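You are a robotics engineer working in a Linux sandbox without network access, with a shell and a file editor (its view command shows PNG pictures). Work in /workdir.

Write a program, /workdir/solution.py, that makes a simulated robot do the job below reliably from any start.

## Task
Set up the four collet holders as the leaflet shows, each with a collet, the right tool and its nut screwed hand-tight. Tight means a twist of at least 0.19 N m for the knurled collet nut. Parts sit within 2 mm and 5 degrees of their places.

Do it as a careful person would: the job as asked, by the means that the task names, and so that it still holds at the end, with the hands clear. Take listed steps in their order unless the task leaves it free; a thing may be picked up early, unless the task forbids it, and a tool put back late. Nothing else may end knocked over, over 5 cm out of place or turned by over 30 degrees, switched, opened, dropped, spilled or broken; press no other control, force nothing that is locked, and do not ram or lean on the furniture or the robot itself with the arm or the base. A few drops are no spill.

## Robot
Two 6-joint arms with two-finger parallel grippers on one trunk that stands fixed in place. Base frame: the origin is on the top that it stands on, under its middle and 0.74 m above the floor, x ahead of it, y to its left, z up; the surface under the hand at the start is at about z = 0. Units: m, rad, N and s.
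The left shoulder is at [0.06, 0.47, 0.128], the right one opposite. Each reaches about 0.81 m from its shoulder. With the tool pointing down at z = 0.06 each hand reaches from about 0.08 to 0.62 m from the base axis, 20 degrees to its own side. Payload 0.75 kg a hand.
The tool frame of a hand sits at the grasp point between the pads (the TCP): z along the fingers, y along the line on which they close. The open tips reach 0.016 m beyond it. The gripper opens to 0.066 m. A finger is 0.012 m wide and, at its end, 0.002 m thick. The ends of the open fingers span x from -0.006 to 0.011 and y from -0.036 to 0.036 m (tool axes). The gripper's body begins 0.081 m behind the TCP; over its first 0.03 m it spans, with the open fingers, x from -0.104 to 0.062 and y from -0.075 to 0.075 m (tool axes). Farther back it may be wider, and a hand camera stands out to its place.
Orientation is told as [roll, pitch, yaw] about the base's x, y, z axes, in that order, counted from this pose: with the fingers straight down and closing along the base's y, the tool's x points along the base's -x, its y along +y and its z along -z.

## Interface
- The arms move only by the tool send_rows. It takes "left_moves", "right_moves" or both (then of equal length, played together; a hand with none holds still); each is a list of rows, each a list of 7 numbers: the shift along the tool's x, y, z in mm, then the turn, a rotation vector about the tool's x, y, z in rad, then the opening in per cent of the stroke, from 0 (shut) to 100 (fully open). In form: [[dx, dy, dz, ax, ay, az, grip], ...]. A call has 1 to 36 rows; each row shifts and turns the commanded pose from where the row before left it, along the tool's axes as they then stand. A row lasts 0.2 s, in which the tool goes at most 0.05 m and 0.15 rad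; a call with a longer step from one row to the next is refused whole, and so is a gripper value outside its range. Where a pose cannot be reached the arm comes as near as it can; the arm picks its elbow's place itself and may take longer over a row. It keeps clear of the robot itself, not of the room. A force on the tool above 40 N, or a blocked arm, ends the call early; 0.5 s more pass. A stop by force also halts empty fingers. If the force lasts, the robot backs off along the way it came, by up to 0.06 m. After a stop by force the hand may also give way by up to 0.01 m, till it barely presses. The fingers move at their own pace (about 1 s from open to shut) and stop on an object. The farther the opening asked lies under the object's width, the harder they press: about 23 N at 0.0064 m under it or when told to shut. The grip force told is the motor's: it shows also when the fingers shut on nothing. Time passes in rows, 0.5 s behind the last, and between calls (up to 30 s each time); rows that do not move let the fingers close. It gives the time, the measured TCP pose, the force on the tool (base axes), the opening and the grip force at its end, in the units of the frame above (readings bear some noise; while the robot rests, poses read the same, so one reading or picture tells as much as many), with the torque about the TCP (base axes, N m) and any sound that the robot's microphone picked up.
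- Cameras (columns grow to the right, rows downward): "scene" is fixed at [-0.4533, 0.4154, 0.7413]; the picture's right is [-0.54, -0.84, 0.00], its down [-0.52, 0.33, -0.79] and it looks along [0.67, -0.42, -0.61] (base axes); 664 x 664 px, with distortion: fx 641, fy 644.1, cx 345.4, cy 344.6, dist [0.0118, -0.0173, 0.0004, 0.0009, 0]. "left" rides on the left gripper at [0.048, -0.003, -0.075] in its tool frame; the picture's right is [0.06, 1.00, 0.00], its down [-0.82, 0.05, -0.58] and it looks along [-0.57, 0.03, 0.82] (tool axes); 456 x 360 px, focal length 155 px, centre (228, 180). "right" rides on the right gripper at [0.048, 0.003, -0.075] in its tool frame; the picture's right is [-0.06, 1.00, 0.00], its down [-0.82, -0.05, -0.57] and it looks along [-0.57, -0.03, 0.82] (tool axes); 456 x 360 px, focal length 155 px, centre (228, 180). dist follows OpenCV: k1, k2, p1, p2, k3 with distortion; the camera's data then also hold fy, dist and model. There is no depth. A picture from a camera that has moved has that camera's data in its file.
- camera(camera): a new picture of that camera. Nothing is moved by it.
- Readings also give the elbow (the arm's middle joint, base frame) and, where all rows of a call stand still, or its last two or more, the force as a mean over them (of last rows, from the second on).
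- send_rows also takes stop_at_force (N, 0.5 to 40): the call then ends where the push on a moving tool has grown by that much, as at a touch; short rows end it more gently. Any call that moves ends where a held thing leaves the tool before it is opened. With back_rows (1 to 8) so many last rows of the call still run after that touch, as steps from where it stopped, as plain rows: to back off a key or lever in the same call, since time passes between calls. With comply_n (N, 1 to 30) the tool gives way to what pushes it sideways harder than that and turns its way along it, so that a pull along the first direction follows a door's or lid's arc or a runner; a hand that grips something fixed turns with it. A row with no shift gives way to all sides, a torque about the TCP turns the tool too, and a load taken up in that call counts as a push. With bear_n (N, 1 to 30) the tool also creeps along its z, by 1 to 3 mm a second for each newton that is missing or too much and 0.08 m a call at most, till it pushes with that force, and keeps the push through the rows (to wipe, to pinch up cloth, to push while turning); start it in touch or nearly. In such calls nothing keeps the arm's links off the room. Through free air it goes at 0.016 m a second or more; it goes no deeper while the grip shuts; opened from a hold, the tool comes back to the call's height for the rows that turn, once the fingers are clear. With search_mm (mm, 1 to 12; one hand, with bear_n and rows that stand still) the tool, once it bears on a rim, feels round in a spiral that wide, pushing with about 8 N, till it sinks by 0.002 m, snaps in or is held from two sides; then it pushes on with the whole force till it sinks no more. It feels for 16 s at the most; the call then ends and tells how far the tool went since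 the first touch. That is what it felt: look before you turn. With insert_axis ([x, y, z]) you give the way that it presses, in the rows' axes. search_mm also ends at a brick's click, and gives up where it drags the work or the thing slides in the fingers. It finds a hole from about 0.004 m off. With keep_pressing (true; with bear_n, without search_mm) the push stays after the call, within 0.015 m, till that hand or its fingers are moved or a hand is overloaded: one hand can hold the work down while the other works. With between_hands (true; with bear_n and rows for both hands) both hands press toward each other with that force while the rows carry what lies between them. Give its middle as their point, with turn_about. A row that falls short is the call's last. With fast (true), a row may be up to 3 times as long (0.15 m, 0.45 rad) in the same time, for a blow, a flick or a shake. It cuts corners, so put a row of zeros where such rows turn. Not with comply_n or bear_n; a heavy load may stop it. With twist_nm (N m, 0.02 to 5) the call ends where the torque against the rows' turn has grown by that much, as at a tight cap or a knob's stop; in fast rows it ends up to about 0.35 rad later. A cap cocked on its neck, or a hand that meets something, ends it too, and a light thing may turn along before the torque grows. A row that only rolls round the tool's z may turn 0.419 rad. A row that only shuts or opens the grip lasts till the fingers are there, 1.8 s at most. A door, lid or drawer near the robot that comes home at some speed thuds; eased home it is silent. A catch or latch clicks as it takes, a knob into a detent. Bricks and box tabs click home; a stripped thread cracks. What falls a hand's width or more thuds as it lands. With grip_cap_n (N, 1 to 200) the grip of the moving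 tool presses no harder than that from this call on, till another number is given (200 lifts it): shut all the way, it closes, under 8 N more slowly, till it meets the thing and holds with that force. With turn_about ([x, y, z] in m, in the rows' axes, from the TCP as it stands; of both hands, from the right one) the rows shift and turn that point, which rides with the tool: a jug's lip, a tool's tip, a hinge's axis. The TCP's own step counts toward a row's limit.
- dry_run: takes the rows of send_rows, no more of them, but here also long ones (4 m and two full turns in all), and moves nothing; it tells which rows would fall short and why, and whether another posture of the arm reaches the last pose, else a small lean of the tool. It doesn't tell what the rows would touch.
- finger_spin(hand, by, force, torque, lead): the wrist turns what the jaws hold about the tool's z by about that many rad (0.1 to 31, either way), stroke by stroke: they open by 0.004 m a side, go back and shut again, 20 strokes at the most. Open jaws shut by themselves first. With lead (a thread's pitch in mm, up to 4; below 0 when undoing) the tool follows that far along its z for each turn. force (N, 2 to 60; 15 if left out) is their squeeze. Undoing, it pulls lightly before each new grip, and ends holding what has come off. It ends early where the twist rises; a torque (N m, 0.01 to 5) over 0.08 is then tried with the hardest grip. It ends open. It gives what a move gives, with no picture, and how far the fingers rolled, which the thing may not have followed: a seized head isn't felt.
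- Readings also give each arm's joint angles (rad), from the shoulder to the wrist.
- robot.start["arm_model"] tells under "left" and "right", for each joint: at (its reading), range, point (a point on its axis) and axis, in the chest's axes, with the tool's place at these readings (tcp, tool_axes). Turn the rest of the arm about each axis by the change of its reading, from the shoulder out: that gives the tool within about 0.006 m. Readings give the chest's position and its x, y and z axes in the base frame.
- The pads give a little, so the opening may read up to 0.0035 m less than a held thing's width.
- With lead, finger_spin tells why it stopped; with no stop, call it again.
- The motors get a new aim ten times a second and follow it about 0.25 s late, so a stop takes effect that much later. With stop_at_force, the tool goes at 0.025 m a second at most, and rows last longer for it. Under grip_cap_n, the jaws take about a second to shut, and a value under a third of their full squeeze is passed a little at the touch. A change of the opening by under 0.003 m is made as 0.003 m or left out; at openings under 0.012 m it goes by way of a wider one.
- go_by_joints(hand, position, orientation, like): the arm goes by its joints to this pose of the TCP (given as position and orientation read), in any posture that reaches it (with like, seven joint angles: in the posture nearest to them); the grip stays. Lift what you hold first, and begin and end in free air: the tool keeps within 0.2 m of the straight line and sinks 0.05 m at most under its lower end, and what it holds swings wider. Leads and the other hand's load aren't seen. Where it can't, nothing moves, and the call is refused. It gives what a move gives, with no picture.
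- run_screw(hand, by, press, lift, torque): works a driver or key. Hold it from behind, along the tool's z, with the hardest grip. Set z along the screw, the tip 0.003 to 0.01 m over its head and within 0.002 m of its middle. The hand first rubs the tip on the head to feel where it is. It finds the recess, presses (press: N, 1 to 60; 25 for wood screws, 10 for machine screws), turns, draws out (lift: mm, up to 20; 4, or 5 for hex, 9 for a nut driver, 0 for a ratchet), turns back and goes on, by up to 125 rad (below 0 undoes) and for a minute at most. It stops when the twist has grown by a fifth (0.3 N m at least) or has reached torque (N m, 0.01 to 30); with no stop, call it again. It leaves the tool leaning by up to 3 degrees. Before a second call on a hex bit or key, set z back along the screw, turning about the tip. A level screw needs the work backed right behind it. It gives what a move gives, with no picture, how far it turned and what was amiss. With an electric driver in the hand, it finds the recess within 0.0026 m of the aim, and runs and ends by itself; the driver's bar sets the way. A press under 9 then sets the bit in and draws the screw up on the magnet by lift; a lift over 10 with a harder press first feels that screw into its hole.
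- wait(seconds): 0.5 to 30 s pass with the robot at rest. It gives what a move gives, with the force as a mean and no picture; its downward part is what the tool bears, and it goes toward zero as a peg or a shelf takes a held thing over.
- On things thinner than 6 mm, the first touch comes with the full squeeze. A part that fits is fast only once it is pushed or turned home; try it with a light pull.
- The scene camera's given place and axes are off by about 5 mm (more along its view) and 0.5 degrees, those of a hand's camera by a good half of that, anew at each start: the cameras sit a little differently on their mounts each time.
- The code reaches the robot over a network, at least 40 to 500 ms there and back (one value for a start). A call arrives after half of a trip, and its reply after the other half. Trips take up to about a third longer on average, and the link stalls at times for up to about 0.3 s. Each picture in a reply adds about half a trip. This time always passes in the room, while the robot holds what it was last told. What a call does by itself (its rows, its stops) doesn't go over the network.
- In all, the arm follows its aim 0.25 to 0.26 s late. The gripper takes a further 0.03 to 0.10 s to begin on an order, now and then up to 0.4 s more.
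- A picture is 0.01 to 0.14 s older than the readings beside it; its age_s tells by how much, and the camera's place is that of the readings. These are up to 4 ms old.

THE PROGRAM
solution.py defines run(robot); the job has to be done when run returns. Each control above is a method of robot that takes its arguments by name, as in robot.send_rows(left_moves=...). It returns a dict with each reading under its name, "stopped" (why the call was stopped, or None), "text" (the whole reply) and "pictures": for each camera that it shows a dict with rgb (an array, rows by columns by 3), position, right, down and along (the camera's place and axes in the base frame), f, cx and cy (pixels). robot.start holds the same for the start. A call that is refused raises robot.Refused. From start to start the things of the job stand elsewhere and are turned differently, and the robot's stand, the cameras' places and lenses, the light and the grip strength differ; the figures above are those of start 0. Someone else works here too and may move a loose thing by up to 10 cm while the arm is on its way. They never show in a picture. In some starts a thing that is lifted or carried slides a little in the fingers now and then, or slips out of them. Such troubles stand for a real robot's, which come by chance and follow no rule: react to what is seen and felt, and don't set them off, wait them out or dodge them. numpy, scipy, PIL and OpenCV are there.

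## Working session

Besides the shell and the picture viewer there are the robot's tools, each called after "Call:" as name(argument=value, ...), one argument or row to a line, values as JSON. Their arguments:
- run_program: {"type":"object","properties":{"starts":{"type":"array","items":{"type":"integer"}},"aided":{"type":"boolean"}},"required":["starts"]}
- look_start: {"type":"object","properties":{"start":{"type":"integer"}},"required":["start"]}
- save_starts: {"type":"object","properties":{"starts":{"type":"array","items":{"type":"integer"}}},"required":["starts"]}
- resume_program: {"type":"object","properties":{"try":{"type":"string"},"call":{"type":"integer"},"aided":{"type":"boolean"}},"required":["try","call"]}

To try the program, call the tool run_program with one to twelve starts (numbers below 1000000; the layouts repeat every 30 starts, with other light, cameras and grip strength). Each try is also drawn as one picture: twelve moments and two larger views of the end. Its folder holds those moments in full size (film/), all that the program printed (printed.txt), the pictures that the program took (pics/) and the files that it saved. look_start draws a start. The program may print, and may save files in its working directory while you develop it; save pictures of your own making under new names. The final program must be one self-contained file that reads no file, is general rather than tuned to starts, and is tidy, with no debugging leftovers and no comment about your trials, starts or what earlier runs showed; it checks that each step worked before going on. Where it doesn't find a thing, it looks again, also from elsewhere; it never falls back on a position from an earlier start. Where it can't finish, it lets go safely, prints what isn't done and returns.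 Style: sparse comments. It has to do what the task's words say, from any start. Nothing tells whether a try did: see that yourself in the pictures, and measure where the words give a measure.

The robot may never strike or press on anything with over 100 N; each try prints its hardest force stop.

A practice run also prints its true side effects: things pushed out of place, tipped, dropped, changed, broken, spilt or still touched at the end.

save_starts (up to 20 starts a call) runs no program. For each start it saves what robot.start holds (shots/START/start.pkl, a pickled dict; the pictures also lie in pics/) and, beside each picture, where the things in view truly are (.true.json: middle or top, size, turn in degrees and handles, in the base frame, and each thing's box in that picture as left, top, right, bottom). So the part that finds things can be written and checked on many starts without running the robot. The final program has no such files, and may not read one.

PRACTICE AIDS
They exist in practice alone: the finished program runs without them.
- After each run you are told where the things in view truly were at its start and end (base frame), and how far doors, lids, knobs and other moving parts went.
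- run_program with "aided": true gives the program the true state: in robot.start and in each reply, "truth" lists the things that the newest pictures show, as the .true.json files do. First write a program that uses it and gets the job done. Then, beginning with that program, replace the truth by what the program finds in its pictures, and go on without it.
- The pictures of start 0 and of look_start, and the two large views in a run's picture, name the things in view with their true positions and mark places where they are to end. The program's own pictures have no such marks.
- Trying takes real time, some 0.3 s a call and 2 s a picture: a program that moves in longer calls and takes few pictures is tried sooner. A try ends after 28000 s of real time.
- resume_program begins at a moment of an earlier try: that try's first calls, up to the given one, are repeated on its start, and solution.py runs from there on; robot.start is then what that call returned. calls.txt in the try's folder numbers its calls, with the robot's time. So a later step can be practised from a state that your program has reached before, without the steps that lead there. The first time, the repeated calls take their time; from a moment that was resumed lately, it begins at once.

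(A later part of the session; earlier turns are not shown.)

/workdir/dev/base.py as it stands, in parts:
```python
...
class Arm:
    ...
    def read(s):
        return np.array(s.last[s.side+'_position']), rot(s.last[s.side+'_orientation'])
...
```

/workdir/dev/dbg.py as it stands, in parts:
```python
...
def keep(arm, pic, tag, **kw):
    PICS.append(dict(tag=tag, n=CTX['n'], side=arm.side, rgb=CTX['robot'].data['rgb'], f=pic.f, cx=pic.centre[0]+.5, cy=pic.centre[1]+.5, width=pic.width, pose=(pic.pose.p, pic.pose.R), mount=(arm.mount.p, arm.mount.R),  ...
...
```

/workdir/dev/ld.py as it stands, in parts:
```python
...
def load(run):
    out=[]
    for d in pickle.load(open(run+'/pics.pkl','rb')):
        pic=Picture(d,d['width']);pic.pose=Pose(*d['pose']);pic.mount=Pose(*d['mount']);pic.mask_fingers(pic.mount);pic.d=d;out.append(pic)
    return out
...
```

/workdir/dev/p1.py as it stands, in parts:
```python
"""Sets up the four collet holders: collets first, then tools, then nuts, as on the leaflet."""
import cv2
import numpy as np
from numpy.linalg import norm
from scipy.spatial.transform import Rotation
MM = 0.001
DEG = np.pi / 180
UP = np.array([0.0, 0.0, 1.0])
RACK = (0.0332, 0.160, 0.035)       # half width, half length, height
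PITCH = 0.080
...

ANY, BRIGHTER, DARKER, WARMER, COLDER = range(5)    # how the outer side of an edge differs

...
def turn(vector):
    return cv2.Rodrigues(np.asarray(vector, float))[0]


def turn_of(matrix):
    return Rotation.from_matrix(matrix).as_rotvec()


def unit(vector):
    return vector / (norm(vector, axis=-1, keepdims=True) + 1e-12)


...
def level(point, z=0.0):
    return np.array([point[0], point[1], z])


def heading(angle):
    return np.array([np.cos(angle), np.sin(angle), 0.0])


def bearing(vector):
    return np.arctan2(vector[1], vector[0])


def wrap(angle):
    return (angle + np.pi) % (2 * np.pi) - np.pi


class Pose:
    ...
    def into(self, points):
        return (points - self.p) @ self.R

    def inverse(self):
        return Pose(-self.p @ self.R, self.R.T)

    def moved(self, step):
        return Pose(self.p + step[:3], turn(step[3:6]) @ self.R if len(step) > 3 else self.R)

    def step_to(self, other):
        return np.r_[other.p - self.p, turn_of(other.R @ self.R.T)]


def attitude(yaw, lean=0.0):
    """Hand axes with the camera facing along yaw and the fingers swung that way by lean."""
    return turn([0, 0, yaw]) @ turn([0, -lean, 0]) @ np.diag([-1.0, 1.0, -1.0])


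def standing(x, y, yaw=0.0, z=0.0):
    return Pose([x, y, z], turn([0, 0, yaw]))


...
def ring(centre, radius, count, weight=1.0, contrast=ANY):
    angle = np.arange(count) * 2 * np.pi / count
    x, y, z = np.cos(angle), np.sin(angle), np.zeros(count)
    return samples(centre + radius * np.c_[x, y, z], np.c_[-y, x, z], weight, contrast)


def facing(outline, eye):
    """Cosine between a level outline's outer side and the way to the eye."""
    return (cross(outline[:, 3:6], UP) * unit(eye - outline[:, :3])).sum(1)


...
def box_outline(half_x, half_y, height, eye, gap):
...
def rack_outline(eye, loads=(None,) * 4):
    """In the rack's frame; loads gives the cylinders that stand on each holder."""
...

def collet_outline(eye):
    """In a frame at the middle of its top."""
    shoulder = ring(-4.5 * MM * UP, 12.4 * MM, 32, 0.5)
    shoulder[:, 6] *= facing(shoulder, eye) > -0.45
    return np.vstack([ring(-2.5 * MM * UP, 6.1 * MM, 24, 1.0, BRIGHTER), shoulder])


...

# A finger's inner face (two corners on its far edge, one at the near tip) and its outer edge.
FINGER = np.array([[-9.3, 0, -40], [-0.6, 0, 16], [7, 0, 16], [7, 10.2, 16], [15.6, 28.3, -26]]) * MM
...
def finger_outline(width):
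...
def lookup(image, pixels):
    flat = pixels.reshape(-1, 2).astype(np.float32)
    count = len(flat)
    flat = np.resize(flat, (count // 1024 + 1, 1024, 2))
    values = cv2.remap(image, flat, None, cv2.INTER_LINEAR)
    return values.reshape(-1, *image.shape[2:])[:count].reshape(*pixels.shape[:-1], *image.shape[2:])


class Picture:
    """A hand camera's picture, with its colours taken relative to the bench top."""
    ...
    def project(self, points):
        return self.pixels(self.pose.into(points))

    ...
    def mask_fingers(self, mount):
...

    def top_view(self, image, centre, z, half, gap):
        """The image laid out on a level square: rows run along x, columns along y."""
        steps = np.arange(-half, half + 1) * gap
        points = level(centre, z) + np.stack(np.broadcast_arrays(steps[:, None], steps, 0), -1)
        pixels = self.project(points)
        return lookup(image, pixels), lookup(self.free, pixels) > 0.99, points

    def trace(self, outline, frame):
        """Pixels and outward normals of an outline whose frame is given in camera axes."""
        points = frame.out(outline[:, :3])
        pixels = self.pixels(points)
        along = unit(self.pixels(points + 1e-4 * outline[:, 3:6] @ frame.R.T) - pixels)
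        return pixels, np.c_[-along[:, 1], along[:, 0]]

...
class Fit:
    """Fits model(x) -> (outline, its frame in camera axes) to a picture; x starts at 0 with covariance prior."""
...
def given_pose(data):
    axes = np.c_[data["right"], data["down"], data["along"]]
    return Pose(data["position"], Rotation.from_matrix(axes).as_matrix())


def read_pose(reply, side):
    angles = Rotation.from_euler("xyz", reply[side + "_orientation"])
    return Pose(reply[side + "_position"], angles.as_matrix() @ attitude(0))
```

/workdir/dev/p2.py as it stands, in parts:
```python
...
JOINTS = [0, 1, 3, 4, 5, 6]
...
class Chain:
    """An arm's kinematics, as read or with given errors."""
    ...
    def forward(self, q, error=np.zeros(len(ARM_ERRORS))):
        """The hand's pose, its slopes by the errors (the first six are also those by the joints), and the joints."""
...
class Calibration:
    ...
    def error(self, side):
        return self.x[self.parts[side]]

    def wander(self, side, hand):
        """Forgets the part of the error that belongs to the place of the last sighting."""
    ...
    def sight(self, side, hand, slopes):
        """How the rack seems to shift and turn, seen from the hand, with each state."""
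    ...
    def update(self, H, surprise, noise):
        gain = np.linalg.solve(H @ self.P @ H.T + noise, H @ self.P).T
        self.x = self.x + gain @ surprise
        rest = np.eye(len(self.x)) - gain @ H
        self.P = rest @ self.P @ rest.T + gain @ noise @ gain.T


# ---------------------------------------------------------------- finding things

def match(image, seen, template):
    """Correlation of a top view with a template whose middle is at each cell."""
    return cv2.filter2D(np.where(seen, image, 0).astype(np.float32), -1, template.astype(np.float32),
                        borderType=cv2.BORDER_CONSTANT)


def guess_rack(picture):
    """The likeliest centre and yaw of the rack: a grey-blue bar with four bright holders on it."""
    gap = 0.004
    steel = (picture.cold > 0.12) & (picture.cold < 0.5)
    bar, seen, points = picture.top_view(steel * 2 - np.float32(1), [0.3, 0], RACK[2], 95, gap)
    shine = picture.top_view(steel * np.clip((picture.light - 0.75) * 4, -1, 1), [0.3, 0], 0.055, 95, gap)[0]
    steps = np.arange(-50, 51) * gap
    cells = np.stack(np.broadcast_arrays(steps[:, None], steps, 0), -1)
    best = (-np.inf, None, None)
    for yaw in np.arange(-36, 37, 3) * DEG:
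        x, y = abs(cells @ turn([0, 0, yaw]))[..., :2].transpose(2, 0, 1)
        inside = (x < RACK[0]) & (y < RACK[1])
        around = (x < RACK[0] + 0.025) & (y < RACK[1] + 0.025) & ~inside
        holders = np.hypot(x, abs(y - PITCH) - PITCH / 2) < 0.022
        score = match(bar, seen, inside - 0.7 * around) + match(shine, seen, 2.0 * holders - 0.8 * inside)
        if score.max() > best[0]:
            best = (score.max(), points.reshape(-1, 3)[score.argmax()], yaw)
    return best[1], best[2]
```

```bash
cd /workdir && python3 - <<'E'
s=open('dev/p1.py').read()
s=s.replace('''import cv2
import numpy as np
''','''from collections import namedtuple
from itertools import permutations, product

import cv2
import numpy as np
''')
s=s.replace('''ANY, BRIGHTER,''','''COLLET_BLOCK, TOOL_BLOCK = 0.020, 0.032     # heights
BLOCK_HALF, BLOCK_HOLES = 0.050, np.array(list(product((-0.027, 0.027), (-0.027, 0.027), [0])))
LEAFLET_HALF, LEAFLET_TOP = 0.210, np.array([0.141, 0, 0.265])

# hold is the height on the part at which it is gripped, seat that of its foot in a holder.
Kind = namedtuple("Kind", "name radius height hold seat colour", defaults=[None])
COLLET = Kind("collet", 0.0125, 0.034, 0.0275, 0.055)
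NUT = Kind("nut", 0.021, 0.024, 0.012, 0.068)
TOOLS = (Kind("silver spot drill", 0.006, 0.072, 0.054, 0.047, (0.75, 0.9, 1.2)),      # T1 to T4
         Kind("gold twist drill", 0.006, 0.085, 0.058, 0.047, (0.8, 0.75, 0.4)),
         Kind("brown countersink", 0.006, 0.073, 0.054, 0.047, (0.5, 0.35, 0.35)),
         Kind("black reamer", 0.006, 0.081, 0.058, 0.047, (0.3, 0.35, 0.55)))

ANY, BRIGHTER,''')
s=s.replace('''    def moved(self, step):
        return Pose(self.p + step[:3], turn(step[3:6]) @ self.R if len(step) > 3 else self.R)
''','''    def moved(self, step, pivot=None):
        """Shifted by the step's first three numbers and turned by its last three."""
        R, pivot = turn(step[3:]), self.p if pivot is None else pivot
        return Pose(pivot + R @ (self.p - pivot) + step[:3], R @ self.R)

    def shifted(self, step):
        return Pose(self.p + step, self.R)
''')
a=s.index('def collet_outline');b=s.index("# A finger's inner face")
s=s[:a]+'''def block_outline(height, eye):
    radius = 0.0068 if height == TOOL_BLOCK else 0.0112
    holes = [ring(hole + height * UP, radius, 16, 0.3, BRIGHTER) for hole in BLOCK_HOLES]
    return np.vstack([box_outline(BLOCK_HALF, BLOCK_HALF, height, eye, 0.004), *holes])


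def part_outline(kind, eye):
    """In a frame at the middle of the part's foot."""
    top = kind.height * UP
    if kind is COLLET:
        shoulder = ring(top - 4.5 * MM * UP, 12.4 * MM, 32, 0.5)
        shoulder[:, 6] *= facing(shoulder, eye) > -0.45
        return np.vstack([ring(top - 2.5 * MM * UP, 6.1 * MM, 24, 1.0, BRIGHTER), shoulder])
    rim, foot = ring(top - 2 * MM * UP, 20.7 * MM, 48, 1.0, BRIGHTER), ring(MM * UP, 20.7 * MM, 48, 0.3, BRIGHTER)
    rim[:, 6] *= np.where(facing(rim, eye) < 0, 1, 0.3)
    foot[:, 6] *= facing(foot, eye) > 0.1
    return np.vstack([ring(top, 10 * MM, 28), rim, foot])


def column(radius, bottom, top, gap=0.008):
    """Points on the wall of an upright cylinder."""
    count = max(6, int(2 * np.pi * radius / gap))
    return np.vstack([ring(z * UP, radius, count)[:, :3] for z in np.linspace(bottom, top, int((top - bottom) / gap) + 2)])


def sheet(corner, across, along, gap=0.012):
    """Points on a parallelogram."""
    u, v = np.meshgrid(*(np.linspace(0, 1, int(norm(side) / gap) + 2) for side in (across, along)))
    return corner + np.outer(u, across) + np.outer(v, along)


'''+s[b:]
a=s.index('    def top_view');b=s.index('    def trace(')
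s=s[:a]+'''    def cover(self, points):
        """Marks what is hidden by the hull of some points, given in camera axes."""
        hull = cv2.convexHull(np.round(self.pixels(points)).astype(np.int32))
        cv2.fillConvexPoly(self.free, hull, 0)

    def sample(self, image, points):
        """The image's values at some places, and whether these are in view."""
        pixels = self.project(points)
        return lookup(image, pixels), lookup(self.free, pixels) > 0.99

'''+s[b:]
a=s.index('def read_pose')
s=s[:a].rstrip()+'\n'
open('dev/p1.py','w').write(s)

s=open('dev/p2.py').read()
s=s[:s.index('# ---------------------------------------------------------------- finding things')]
s+='''# ---------------------------------------------------------------- finding things

def lattice(centre, half, gap):
    """A level square of points; rows run along x, columns along y."""
    steps = np.arange(-round(half / gap), round(half / gap) + 1) * gap
    return centre + np.stack(np.broadcast_arrays(steps[:, None], steps, 0), -1)


def mosaic(pictures, feature, points):
    """A feature's mean over the pictures that show each point, else 0."""
    total, count = 0, 1e-3
    for picture in pictures:
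        values, seen = picture.sample(feature(picture).astype(np.float32), points)
        weight = seen * unit(picture.pose.p - points)[..., 2] ** 3
        total, count = total + values * weight, count + weight
    return total / count


def match(image, template):
    return cv2.filter2D(image.astype(np.float32), -1, template.astype(np.float32), borderType=cv2.BORDER_CONSTANT)


def best_match(points, layers, templates, half, yaws):
    """Score and frame where templates(x, y), one for each layer, agree best with the layers."""
    cells = lattice(np.zeros(3), half, points[1, 0, 0] - points[0, 0, 0])
    best = (-np.inf, None)
    for yaw in yaws:
        patterns = templates(*(cells @ turn([0, 0, yaw]))[..., :2].transpose(2, 0, 1))
        score = sum(map(match, layers, patterns)) / sum(abs(pattern).sum() for pattern in patterns)
        if score.max() > best[0]:
            best = (score.max(), standing(*points.reshape(-1, 3)[score.argmax(), :2], yaw))
    return best


def steel(picture):
    return (picture.cold > 0.12) & (picture.cold < 0.5)


def guess_rack(picture):
    """The likeliest frame of the rack: a grey-blue bar with four bright holders on it."""
    def templates(x, y):
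        inside = (abs(x) < RACK[0]) & (abs(y) < RACK[1])
        around = (abs(x) < RACK[0] + 0.025) & (abs(y) < RACK[1] + 0.025) & ~inside
        holders = np.hypot(x, abs(abs(y) - PITCH) - PITCH / 2) < 0.022
        return inside - 0.7 * around, 2.0 * holders - 0.8 * inside

    points = lattice([0.3, 0, RACK[2]], 0.38, 0.004)
    bar = mosaic([picture], lambda view: steel(view) * 2 - 1, points)
    shine = mosaic([picture], lambda view: steel(view) * np.clip(4 * view.light - 3, -1, 1), points + 0.02 * UP)
    return best_match(points, (bar, shine), templates, 0.2, np.arange(-45, 46, 3) * DEG)[1]


def guess_leaflet(pictures):
    """The frame of the leaflet's lower edge, where white paper meets the bench; x points behind it."""
    def templates(x, y):
        paper = (x > 0) & (x < 0.02) & (abs(y) < LEAFLET_HALF)
        bench = (abs(x + 0.005) < 0.015) & (abs(y) < LEAFLET_HALF + 0.04) & ~paper
        return [paper - 0.7 * bench]

    def white(view):
        return steel(view) * np.clip(4 * view.light - 3, 0, 1) * 2 - 1

    points = lattice([0.35, 0, 0], 0.5, 0.005)
    score, frame = best_match(points, [mosaic(pictures, white, points)], templates, 0.26, np.arange(-50, 51, 2) * DEG)
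    return frame if score > 0.4 else None


def guess_blocks(pictures):
    """Frames of the blue squares."""
    def templates(x, y):
        reach = np.maximum(abs(x), abs(y))
        return [1.5 * (reach < BLOCK_HALF) - 0.5 * (reach < BLOCK_HALF + 0.02)]

    points = lattice([0.25, 0, 0.026], 0.6, 0.004)
    blue, found = mosaic(pictures, lambda view: (view.cold > 0.47) * 2 - 1, points), []
    for _ in range(2):
        score, frame = best_match(points, [blue], templates, 0.1, np.arange(-45, 45, 5) * DEG)
        if score > 0.3:
            found.append(frame)
            blue[norm(points - frame.p, axis=-1) < 0.085] = -1
    return found


def tip_colour(pictures, hole):
    """Mean colour of what stands in a hole of the tool block, and the share of it that is not blue."""
    points = hole + column(0.003, 0.062, 0.074, 0.003)
    colours = []
    for picture in pictures:
        colour, seen = picture.sample(picture.colour, points)
        if seen.all() and unit(picture.pose.p - hole)[2] > 0.8:
            colours.append(colour)
    return np.vstack(colours) if colours else np.zeros((0, 3))


def spots(picture, kind, z):
    """Places on a level where a round thing as large as the kind stands out, with their strengths."""
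    gap = 0.002
    points = lattice(level(picture.pose.p, z), min(0.32, 1.3 * picture.pose.p[2]), gap)
    if kind is NUT:
        feature = np.clip((0.75 - picture.light) / 0.25, 0, 1) * (picture.cold < 0.45)
    else:
        feature = np.clip(np.minimum(picture.cold - 0.02, 0.5 - picture.cold) / 0.1, 0, 1)
    values, seen = picture.sample(feature.astype(np.float32), points)
    values = np.where(seen, values, 0.5)
    cells = lattice(np.zeros(3), kind.radius + 0.018, gap)
    reach = norm(cells, axis=-1)
    core = (reach < 0.9 * kind.radius) & (reach > 0.45 * kind.radius)
    belt = (reach > kind.radius + 0.007) & (reach < kind.radius + 0.017)
    sector = np.round(np.arctan2(cells[..., 0], cells[..., 1]) / (np.pi / 4)) % 8
    around = np.sort([match(values, part / part.sum()) for part in (belt & (sector == k) for k in range(8))], 0)
    strength = match(values * seen, core / core.sum()) - around[3:6].mean(0) - 0.2 * around[6:].mean(0)
    peaks = (strength > 0.25) & (strength == cv2.dilate(strength, np.ones((13, 13), np.uint8)))
    peaks[:16] = peaks[-16:] = peaks[:, :16] = peaks[:, -16:] = False
    return zip(points[peaks], strength[peaks])
'''
open('dev/p2.py','w').write(s)
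E
cat > dev/p3.py <<'E'
from p2 import *  #DEV


# ---------------------------------------------------------------- arms

STROKE, TIP = 0.066, 0.016
PAD = np.array([2.5, 0, 9]) * MM                    # where parts are held, in the hand's frame
PLAY = np.array([2.5, 11, 4.5, 2, 2, 2]) * 0.001    # half of each joint's dead band
REACH, WRIST = 0.592, 0.200


class Trouble(Exception):
    """A step did not work."""


def straight(a, b, gap=0.03):
    step = a.step_to(b)
    count = int(max(norm(step[:3]) / gap, norm(step[3:]) / 0.1)) + 1
    return [a.moved(step * (k + 1) / count) for k in range(count)]


def hand_gap(hand, opening, points):
    """Room between the hand and some points or the bench; the fingers' share counts double."""
    def box(*spans):
        return np.sqrt(sum(np.maximum(np.maximum(low - v, v - high), 0) ** 2 for v, low, high in spans)).min()

    x, y, z = hand.into(points).T
    y, depth = abs(y), np.clip(TIP - z, 0, 0.097)
    fingers = box((x, -MM - 0.16 * depth, 7 * MM + 0.3 * depth), (z, -0.081, TIP),
                  (y, opening / 2, opening / 2 + np.minimum(3 * MM + 0.55 * depth, 0.042)))
    body = box((x, -0.104, 0.062), (y, 0, 0.075), (z, -0.22, -0.081))
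    camera = box((x, 0.03, 0.066), (y, 0, 0.025), (z, -0.1, -0.07))
    bench = hand.out(np.array(list(product((-0.104, 0.066), (-0.075, 0.075), [-0.075]))))[:, 2].min()
    return min(2 * fingers, body, camera, bench)


class Arm:
    """Moves one hand to true poses, allowing for the arm's errors and the play in its joints."""

    def __init__(self, robot, side, calibration):
        self.robot, self.side, self.calibration = robot, side, calibration
        self.sign = 1 if side == "left" else -1
        self.chain = Chain(robot.start, side)
        self.shoulder = self.chain.points[1]
        self.note(robot.start)
        self.aim, self.slack, self.opening = self.q, np.zeros(6), self.width
        self.given_mount = self.chain.forward(self.q)[0].inverse() @ given_pose(robot.start["pictures"][side])
        self.mount, self.mount_fits = self.given_mount, []
        self.part = self.held = None

    def note(self, reply):
        self.q = np.array(reply[self.side + "_joint angles"])[JOINTS]
        self.width = reply[self.side + "_gripper_width"]
        self.twist = -reply[self.side + "_wrist_torque"][2]

    @property
    def pose(self):
        return self.chain.forward(self.q, self.calibration.error(self.side))[0]

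    def polar(self, hand):
        """A pose as bearing and distance from the shoulder, height, and yaw from that bearing, roll and pitch."""
        out = hand.p - self.shoulder
        yaw, roll, pitch = Rotation.from_matrix(hand.R @ attitude(0)).as_euler("ZXY")
        return np.array([bearing(out), norm(out[:2]), hand.p[2], wrap(yaw - bearing(out)), roll, pitch])

    def from_polar(self, angle, distance, z, yaw, roll, pitch):
        R = turn([0, 0, angle + yaw]) @ turn([roll, 0, 0]) @ attitude(0, -pitch)
        return Pose(level(self.shoulder, z) + distance * heading(angle), R)

    def headroom(self, hand):
        """How far the hand could rise from a pose before the arm is stretched out."""
        wrist = hand.p - WRIST * hand.R[:, 2] - self.shoulder
        spare = REACH ** 2 - wrist[0] ** 2 - wrist[1] ** 2
        return np.sqrt(spare) - wrist[2] if spare > 0 else -1.0

    def joints_along(self, poses):
        path, q = [], self.q
        for pose in poses:
            q = self.chain.inverse(pose, q, self.calibration.error(self.side))
            if q is None or (q < self.chain.range[:, 0] + 0.03).any() or (q > self.chain.range[:, 1] - 0.03).any():
                return None
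            path.append(q)
        return path

    def commands(self, path):
        """Joint commands for a path, each with the side of the dead band that it leans on."""
        sag, slack, commands = self.aim - self.q - self.slack, self.slack, []
        for before, q in zip([self.q] + path, path):
            slack = np.clip(slack + 6 * (q - before), -PLAY, PLAY)
            commands.append((q + sag + slack, slack))
        return commands

    def rows(self, aims):
        hands = [self.chain.forward(aim)[0] for aim in [self.aim] + aims]
        steps = [a.inverse() @ b for a, b in zip(hands, hands[1:])]
        grip = min(100.0, 100 * self.opening / STROKE)
        return [[*(step.p / MM).tolist(), *turn_of(step.R).tolist(), grip] for step in steps]

    def can_follow(self, poses):
        path = self.joints_along(poses)
        if path is None:
            return False
        aims = [aim for aim, _ in self.commands(path)][::-(len(path) // 30 + 1)][::-1]
        try:
            return "every row is in reach" in self.robot.dry_run(**{self.side + "_moves": self.rows(aims)})
        except self.robot.Refused:
            return False

    def play(self, commands):
        for first in range(0, len(commands), 36):
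            some = commands[first:first + 36]
            reply = self.robot.send_rows(**{self.side + "_moves": self.rows([aim for aim, _ in some])})
            self.note(reply)
            self.aim, self.slack = some[-1]
            lag = self.chain.forward(self.q)[0].step_to(self.chain.forward(self.aim)[0])
            if reply["stopped"] or norm(lag[:3]) > 0.04 or norm(lag[3:]) > 0.15:
                self.aim, self.slack = self.q, np.zeros(6)
                raise Trouble(reply["stopped"] or "the arm fell short")

    def follow(self, poses):
        path = self.joints_along(poses)
        if path is None:
            raise Trouble("a pose is out of reach")
        self.play(self.commands(path))
        if self.part and self.width < self.part.kind.radius:
            raise Trouble(f"the {self.part.kind.name} slipped out")

    def move(self, goal, gap=0.02):
        self.follow(straight(self.pose, goal, gap))

    def settle(self, goal, within=0.8 * MM, tries=5):
        for _ in range(tries):
            miss = self.pose.step_to(goal)
            if norm(miss[:3] * [1, 1, 0.4]) < within and norm(miss[3:]) < 15 * within:
                break
            self.move(goal)

    def grip(self, opening):
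        self.opening = opening
        self.play([(self.aim, self.slack)])

    def look(self):
        picture = Picture(self.robot.camera(camera=self.side)["pictures"][self.side], self.width)
        if self.width > 0.06 and len(self.mount_fits) < 5:
            fit = Fit(picture, lambda x: (finger_outline(self.width), self.given_mount.moved(x).inverse()),
                      [2 * MM] * 3 + [0.25 * DEG] * 3, noise=0.5)
            if fit.score > 0.6:
                self.mount_fits.append(fit.x)
                self.mount = self.given_mount.moved(np.median(self.mount_fits, 0))
        picture.mask_fingers(self.mount)
        picture.arm, picture.q = self, self.q
        self.calibration.wander(self.side, self.pose)
        self.place(picture)
        keep(self, picture)  #DEV
        return picture

    def place(self, picture):
        """Gives a picture its pose by the present calibration; returns how that shifts the rack in it."""
        hand, slopes, _ = self.chain.forward(picture.q, self.calibration.error(self.side))
        picture.pose = hand @ self.mount
        return self.calibration.sight(self.side, hand, slopes)

    def sight_rack(self, picture, loads, tries=3):
        """Improves the calibration from the rack in a picture; tells whether it was seen well."""
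        H = self.place(picture)
        rack, camera, prior = self.calibration.rack(), picture.pose.inverse(), H @ self.calibration.P @ H.T

        def model(x):
            frame = camera @ rack.moved(x)
            return rack_outline(frame.inverse().p, loads), frame

        fit = Fit(picture, model, prior, tries)
        trace("rack", picture, fit)  #DEV
        if fit.score < 0.4 or fit.seen < 50:
            return False
        spread = np.linalg.inv(fit.information + np.eye(6))
        self.calibration.update(H, fit.x + spread @ np.linalg.solve(prior, fit.x), 4 * spread)
        self.place(picture)
        return True

    def find_rack(self, picture, loads):
        state, guess = self.calibration, guess_rack(picture)
        kept, yaw = (state.x.copy(), state.P.copy()), bearing(guess.R[:, 0])
        if state.P[0, 0] > 0.05 ** 2:
            state.x[:3] = guess.p[0], guess.p[1], yaw
        across = np.zeros((3, 6))
        across[:2, :3], across[2, 5] = np.linalg.svd([guess.p - picture.pose.p])[2][1:], 1
        state.update(across @ self.place(picture), across @ state.rack().step_to(guess),
                     np.diag([0.008, 0.008, 2.5 * DEG]) ** 2)
        if self.sight_rack(picture, loads, tries=8):
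            return True
        state.x, state.P = kept
        return False
E
cat > dev/t5.py <<'E'
import sys,pickle,glob,time; sys.path.insert(0,'dev')
from p2 import *
from plot import grid
np.set_printoptions(suppress=True,precision=3,linewidth=200)
import json
def truth(n):
    T={}
    for f in glob.glob(f'shots/{n%30}/pics/*.true.json'):
        d=json.load(open(f))
        for t in (d if isinstance(d,list) else d['things']): T[(t['name'],tuple(np.round(t['centre'],2)))]=t
    return list(T.values())
for run in sorted(glob.glob('runs/006*')):
    n=int(run.split('start')[1])
    if n==66: continue
    C,out=pickle.load(open(run+'/cal.pkl','rb'));pics=[o[1] for o in out];T=truth(n)
    t0=time.time();lf=guess_leaflet(pics);t1=time.time();bl=guess_blocks(pics);t2=time.time()
    s=''
    for t in T:
        if t['name']=='leaflet':
            F=standing(*t['centre'][:2],(t['yaw']+90)*DEG)@standing(-.0965,0);s+=' leaf %s'%(None if lf is None else F.into(lf.p)[:2]*1000)+' %.0f'%((bearing(lf.R[:,0])-bearing(F.R[:,0]))/DEG)
        if 'block' in t['name']:
            b=min(bl,key=lambda b:norm(b.p-t['centre']));s+=' blk %s %.0f'%((b.p-t['centre'])[:2]*1000,(bearing(b.R[:,0])/DEG-t['yaw']+45)%90-45)
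    print(n,s,'%.1f %.1f'%(t1-t0,t2-t1))
    for kind,z in ((COLLET,.036),(NUT,.022)):
        S=[(p,v,k) for k,pic in enumerate(pics) for p,v in spots(pic,kind,z)];tt=[t for t in T if t['name']==('collet' if kind is COLLET else 'knurled collet nut')]
        used=set();s=''
        for t in tt:
            near=[i for i,(p,v,k) in enumerate(S) if norm((p-t['centre'])[:2])<.02];used|=set(near);s+=' %d/%.2f'%(len(near),max([S[i][1] for i in near]+[0]))
        rest=[S[i] for i in range(len(S)) if i not in used];lab=[]
        for p,v,k in rest:
            if (abs(C.rack().into(p)[:2])<[.05,.19]).all() or (lf is not None and lf.into(p)[0]>-.01 and abs(lf.into(p)[1])<.22): continue
            t=min(T,key=lambda t:norm((p-t['centre'])[:2]));d=norm((p-t['centre'])[:2])
            lab.append('%s:%.2f'%(t['name'][-6:] if d<.06 else '(%.2f,%.2f)'%tuple(p[:2]),v))
        print('   ',kind.name,s,'| false',' '.join(l for l in lab if not(kind is COLLET and 'nut' in l)))
E
OMP_NUM_THREADS=1 python3 - <<'E'
import sys; sys.path.insert(0,'/workdir/dev')
import p2; sys.modules['p2']=p2
exec(open('/workdir/dev/t5.py').read())
E
```

```text
61  blk [ 2. -4.] 2 blk [9. 3.] -1 leaf [ 8.912 -4.275] 0 0.8 0.7
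    collet  2/0.95 4/0.98 5/0.94 7/0.66 | false (0.41,0.03):0.27 collet:0.32  block:0.32 (0.23,0.28):0.30 collet:0.26 (0.42,0.12):0.36 (-0.02,0.43):0.25 (0.16,0.43):0.29 collet:0.35  drill:0.36 (0.38,-0.15):0.29  drill:0.55  drill:0.33 (0.41,-0.02):0.28 (0.04,-0.36):0.29 reamer:0.36  block:0.50  drill:0.31 ersink:0.31  drill:0.47 (0.01,-0.05):0.35 reamer:0.26 (0.03,-0.39):0.26  drill:0.30 (0.14,-0.40):0.27 ersink:0.48  drill:0.44 (0.24,-0.19):0.42
    nut  6/0.95 0/0.00 3/0.93 0/0.00 | false et nut:0.60 et nut:0.65 et nut:0.71 (0.15,0.44):0.28  block:0.29  block:0.30 (0.23,0.36):0.30 (0.25,0.32):0.30 ersink:0.27  drill:0.30 (0.05,-0.37):0.26 et nut:0.48  drill:0.29  drill:0.29 reamer:0.28  block:0.26 ersink:0.40  drill:0.34 et nut:0.77  drill:0.30  drill:0.32 ersink:0.27
62  blk [-11.  -1.] 3 blk [-1. -1.] 0 0.7 1.2
    collet  2/0.92 3/0.96 2/0.94 2/0.94 | false (0.34,0.29):0.32 collet:0.25 (0.43,0.16):0.28 (0.43,0.01):0.29 reamer:0.34 (0.43,0.17):0.38 (0.28,0.24):0.47  block:0.33 reamer:0.45  drill:0.38  drill:0.42 ersink:0.27 ersink:0.29 (0.43,0.13):0.28  drill:0.56  drill:0.27 (0.42,-0.21):0.33 reamer:0.37 reamer:0.42  drill:0.27  drill:0.59  drill:0.28 (0.43,-0.03):0.31 reamer:0.36 reamer:0.45  drill:0.27  drill:0.66 ersink:0.51  drill:0.31  drill:0.43 ersink:0.41 (0.42,-0.24):0.34 reamer:0.31 reamer:0.47  drill:0.30  drill:0.35  drill:0.37 ersink:0.27 ersink:0.29
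    nut  4/1.00 2/0.71 5/0.95 2/0.96 | false (0.49,0.21):0.39 et nut:0.34 (0.47,0.19):0.45 et nut:0.75 collet:0.26  drill:0.30  drill:0.32 ersink:0.33  drill:0.27  drill:0.28 ersink:0.33  drill:0.30 ersink:0.30  drill:0.27  drill:0.26 ersink:0.42 ersink:0.25 reamer:0.27  drill:0.26  drill:0.27  drill:0.29  drill:0.27  drill:0.29  drill:0.25 ersink:0.29  block:0.29 ersink:0.35 ersink:0.28 ersink:0.36 reamer:0.28 reamer:0.28 ersink:0.38
63  blk [-8. -4.] -1 leaf [0.22  2.678] 1 blk [-5. -1.] 1 0.6 1.1
    collet  4/0.87 5/0.91 4/0.99 6/0.94 | false  block:0.30 (0.41,-0.12):0.47 (0.42,0.01):0.27 (0.47,0.25):0.27 (0.15,0.43):0.26 collet:0.44 (0.32,0.28):0.26 (0.47,0.27):0.36 reamer:0.28  drill:0.28  drill:0.29 reamer:0.29  drill:0.36  drill:0.66 ersink:0.38 (0.41,-0.14):0.34 (0.40,-0.13):0.37 (0.44,0.04):0.31 (0.45,0.08):0.36 collet:0.31  drill:0.29 (0.40,-0.13):0.33 (0.41,-0.14):0.36 reamer:0.35 reamer:0.26  drill:0.39  drill:0.60 ersink:0.31
    nut  6/0.97 6/0.99 4/0.99 4/0.94 | false et nut:0.67 collet:0.32 (0.14,0.43):0.29  drill:0.25  drill:0.26 ersink:0.37 ersink:0.38 (0.15,-0.43):0.26 ersink:0.28 ersink:0.29
64  leaf [-0.703  4.184] 0 blk [-7. -7.] -5 blk [-6. -4.] -1 0.6 1.2
    collet  2/0.92 3/0.97 2/0.97 3/0.99 | false  drill:0.34  drill:0.29 (0.43,0.22):0.41 (0.39,0.01):0.28  drill:0.36 (0.16,0.27):0.29 collet:0.28 (-0.03,0.42):0.27 (0.15,0.43):0.30 (0.16,0.37):0.27 (0.16,0.29):0.34 collet:0.29 collet:0.47 ersink:0.37 (0.37,-0.15):0.33 (0.38,-0.06):0.29 reamer:0.56  drill:0.32  drill:0.50 ersink:0.39 (0.36,-0.15):0.33 reamer:0.48  drill:0.42 ersink:0.40 (0.06,-0.44):0.28  drill:0.45  drill:0.25 ersink:0.25 ersink:0.34 (0.28,-0.15):0.51
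    nut  4/0.98 8/0.96 4/0.90 3/0.61 | false collet:0.33 collet:0.37  drill:0.37 collet:0.36 collet:0.27  drill:0.36 (0.14,0.42):0.26 collet:0.35 collet:0.32  drill:0.35 ersink:0.37  drill:0.31  drill:0.32  drill:0.27 ersink:0.37 ersink:0.32  drill:0.26 ersink:0.25 ersink:0.28  drill:0.32 ersink:0.33 (-0.04,-0.43):0.26 ersink:0.36
67  blk [ 6. -3.] 0 blk [ 8. -4.] 2 leaf [ 9.349 -3.127] 0 0.6 1.0
    collet  5/0.97 5/0.93 4/0.97 5/0.97 | false (0.48,-0.08):0.36 (0.05,0.36):0.28 (0.05,0.36):0.28  block:0.26 (0.24,0.14):0.30 (-0.05,0.22):0.26 (0.00,0.05):0.35 (0.24,0.15):0.30 (-0.05,0.37):0.25 (0.15,0.42):0.27  block:0.35 (0.33,0.15):0.48 (0.52,0.26):0.37 reamer:0.34  drill:0.52 (0.48,-0.15):0.34 (0.25,0.11):0.25  drill:0.39  drill:0.40  drill:0.36  drill:0.62 ersink:0.56 (0.47,-0.15):0.32 (0.08,-0.36):0.27  drill:0.34 (0.48,-0.16):0.37 (0.01,-0.41):0.28 (0.16,-0.43):0.34 reamer:0.29  block:0.42  drill:0.58 ersink:0.27
    nut  6/0.99 6/0.96 6/1.00 5/1.00 | false et nut:0.69 collet:0.43 collet:0.36 collet:0.36 collet:0.50 collet:0.31  drill:0.34  drill:0.27 collet:0.39  drill:0.29  drill:0.28 collet:0.37 (0.40,0.01):0.29 (0.40,-0.19):0.46 (0.40,-0.09):0.40  drill:0.25 (0.15,-0.42):0.27  drill:0.29  block:0.28  drill:0.32  drill:0.32 ersink:0.39 ersink:0.39
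68  blk [-16.  -1.] -1 leaf [-7.032  9.229] 0 blk [-9.  3.] 2 0.3 0.5
    collet  4/0.89 6/0.92 4/0.96 5/0.96 | false (0.32,0.25):0.26  block:0.28 (0.48,0.19):0.27 (0.48,0.20):0.35 (0.24,0.28):0.33 collet:0.35 reamer:0.33  drill:0.34 reamer:0.37 ersink:0.35  drill:0.48 (0.45,-0.20):0.29  drill:0.31  drill:0.31  drill:0.36 (0.45,-0.20):0.37 (0.15,-0.42):0.31 reamer:0.60  drill:0.29  drill:0.60 ersink:0.28 ersink:0.27
    nut  6/0.99 7/0.98 6/1.00 3/0.97 | false collet:0.28 et nut:0.66 collet:0.31 collet:0.27 collet:0.30 collet:0.34 (0.38,0.12):0.34 collet:0.30 collet:0.26 collet:0.41 reamer:0.26  drill:0.30 reamer:0.27  drill:0.28 ersink:0.33 et nut:0.86 et nut:0.94 (0.38,-0.01):0.30 (0.38,-0.12):0.28 reamer:0.25 ersink:0.35 ersink:0.36
70  leaf [ 4.335 -2.367] 0 blk [-2. -4.] 0 blk [-1. -2.] -1 0.5 0.9
    collet  4/0.94 4/0.91 3/0.96 7/0.91 | false  block:0.26 (0.48,0.02):0.44 (0.47,0.03):0.37 (0.44,-0.05):0.28 (0.45,-0.08):0.32 (0.24,0.14):0.32  block:0.35 (0.26,0.14):0.29 (0.01,0.41):0.25 (0.15,0.42):0.33  block:0.37 (0.26,0.24):0.31  block:0.27 collet:0.43 reamer:0.40 reamer:0.40  block:0.44 reamer:0.28  drill:0.34  drill:0.57 (0.39,-0.30):0.26 (0.42,-0.19):0.29  drill:0.29 reamer:0.26 (0.25,0.11):0.34 (-0.05,-0.24):0.31 (0.16,-0.43):0.32  drill:0.35 reamer:0.38  drill:0.36  drill:0.36
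    nut  9/0.94 5/0.99 7/0.99 5/0.96 | false collet:0.28 collet:0.43 reamer:0.34  block:0.31 reamer:0.32 reamer:0.35  drill:0.36 collet:0.27  drill:0.35 collet:0.40 collet:0.51 (0.40,-0.25):0.32 (0.40,-0.05):0.32 (0.40,-0.15):0.35 collet:0.41 (0.15,-0.43):0.32 reamer:0.26
71  blk [ -2. -18.] -2 blk [-6. -7.] 0 leaf [  8.077 -17.042] -3 0.6 1.1
    collet  4/1.00 9/0.98 2/0.94 3/0.94 | false (0.37,0.18):0.27 collet:0.46 (0.38,0.18):0.32 (0.49,-0.11):0.29 (0.06,0.35):0.30 (0.37,0.19):0.38 (0.39,-0.04):0.44 (0.39,0.05):0.48 collet:0.83 (-0.04,0.35):0.27 (0.05,0.37):0.41 (0.12,0.38):0.29 (0.33,0.13):0.44  drill:0.25 reamer:0.36  block:0.48 ersink:0.46 ersink:0.45 (0.48,-0.17):0.36 reamer:0.29  drill:0.43  drill:0.34 (0.47,-0.16):0.39 (0.48,-0.18):0.37  drill:0.33 reamer:0.44 ersink:0.30  drill:0.50
    nut  9/0.91 6/0.99 8/0.88 5/0.98 | false collet:0.28 (0.40,0.05):0.33 (0.05,0.04):0.39 (0.12,0.38):0.30  drill:0.33 reamer:0.35 ersink:0.39 collet:0.35  drill:0.56  drill:0.36 collet:0.36 (0.39,-0.19):0.35 (0.39,-0.09):0.27 ersink:0.28 ersink:0.33
78  blk [-12.  -6.] 0 leaf [-8.536  1.167] 1 blk [-4.  0.] 3 0.6 0.6
    collet  2/0.93 3/0.96 5/0.97 | false  block:0.27 (0.52,0.32):0.26 (0.09,0.13):0.89 (0.19,0.18):0.31  block:0.30 (0.09,0.13):0.93 (0.20,0.19):0.31  block:0.27 (0.09,0.14):0.72  block:0.32  block:0.30 (0.27,0.15):0.42  block:0.33 (0.28,0.15):0.26  block:0.25  drill:0.40 ersink:0.25 (0.10,0.13):0.97 reamer:0.33 reamer:0.44 reamer:0.26  drill:0.31 ersink:0.36  drill:0.59 (0.36,-0.15):0.29 reamer:0.44  drill:0.40  drill:0.38 ersink:0.53  drill:0.31 ersink:0.27
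    nut  8/0.98 3/0.65 8/0.92 6/0.99 | false collet:0.26 (0.48,0.27):0.30 collet:0.30 (0.41,0.28):0.28  drill:0.33  drill:0.30 (0.09,0.13):0.28  drill:0.28 reamer:0.28  block:0.29 ersink:0.39  drill:0.29 ersink:0.39  drill:0.30 ersink:0.29
84  blk [4. 7.] 0 leaf [10.74  14.499] -1 blk [6. 3.] -1 0.4 0.7
    collet  2/0.97 6/0.92 4/0.97 5/0.91 | false (0.34,0.25):0.29 (0.45,0.13):0.37 (0.44,0.13):0.47 (0.45,-0.01):0.29 (0.34,0.07):0.27 collet:0.34 (0.44,0.14):0.36 (0.26,0.27):0.29 collet:0.28 collet:0.36 reamer:0.32  drill:0.53  drill:0.33 ersink:0.41 (0.44,-0.18):0.26 reamer:0.36  drill:0.67 (0.43,0.01):0.27  drill:0.25 reamer:0.37  drill:0.35 reamer:0.28 (0.16,-0.43):0.32 reamer:0.36 reamer:0.31  drill:0.37  drill:0.74 ersink:0.44 (0.45,-0.29):0.35
    nut  4/0.99 2/0.89 1/0.99 2/0.91 | false collet:0.32 (0.47,0.16):0.28 et nut:0.68 et nut:0.78 et nut:0.76 collet:0.33 et nut:0.67 et nut:0.70 collet:0.42 collet:0.46 (0.47,0.15):0.27 (-0.02,0.43):0.25 (0.16,0.44):0.28 et nut:0.69  drill:0.28 ersink:0.38 ersink:0.40  drill:0.27 (0.15,-0.43):0.28 ersink:0.25 ersink:0.27
86  blk [-4. -1.] 3 leaf [ 2.053 -6.065] -1 blk [-6.  2.] -1 0.4 0.6
    collet  4/0.99 6/0.96 6/0.95 5/0.93 | false  block:0.27  block:0.36 (0.01,0.05):0.34 (0.49,0.06):0.43 (-0.04,0.43):0.27 (0.28,0.15):0.42  block:0.28  drill:0.31  block:0.46  drill:0.30 (0.38,0.05):0.26 reamer:0.50  drill:0.32  drill:0.38 reamer:0.33  drill:0.50 reamer:0.43 reamer:0.28  drill:0.58 ersink:0.28
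    nut  4/0.94 9/0.95 4/0.97 5/0.95 | false (0.34,-0.11):0.31 (0.37,0.06):0.63 et nut:0.46 et nut:0.64 collet:0.25 (0.37,0.05):0.64 (0.37,0.06):0.61 et nut:0.48 (0.37,0.06):0.51 (0.15,0.44):0.28 collet:0.32 collet:0.36 collet:0.35  drill:0.27 reamer:0.31 ersink:0.39  drill:0.36 ersink:0.39 (0.50,0.11):0.29 reamer:0.26 reamer:0.37  drill:0.29 reamer:0.39  drill:0.29  drill:0.27  block:0.30  drill:0.25  drill:0.26 reamer:0.31  drill:0.38 reamer:0.27
```

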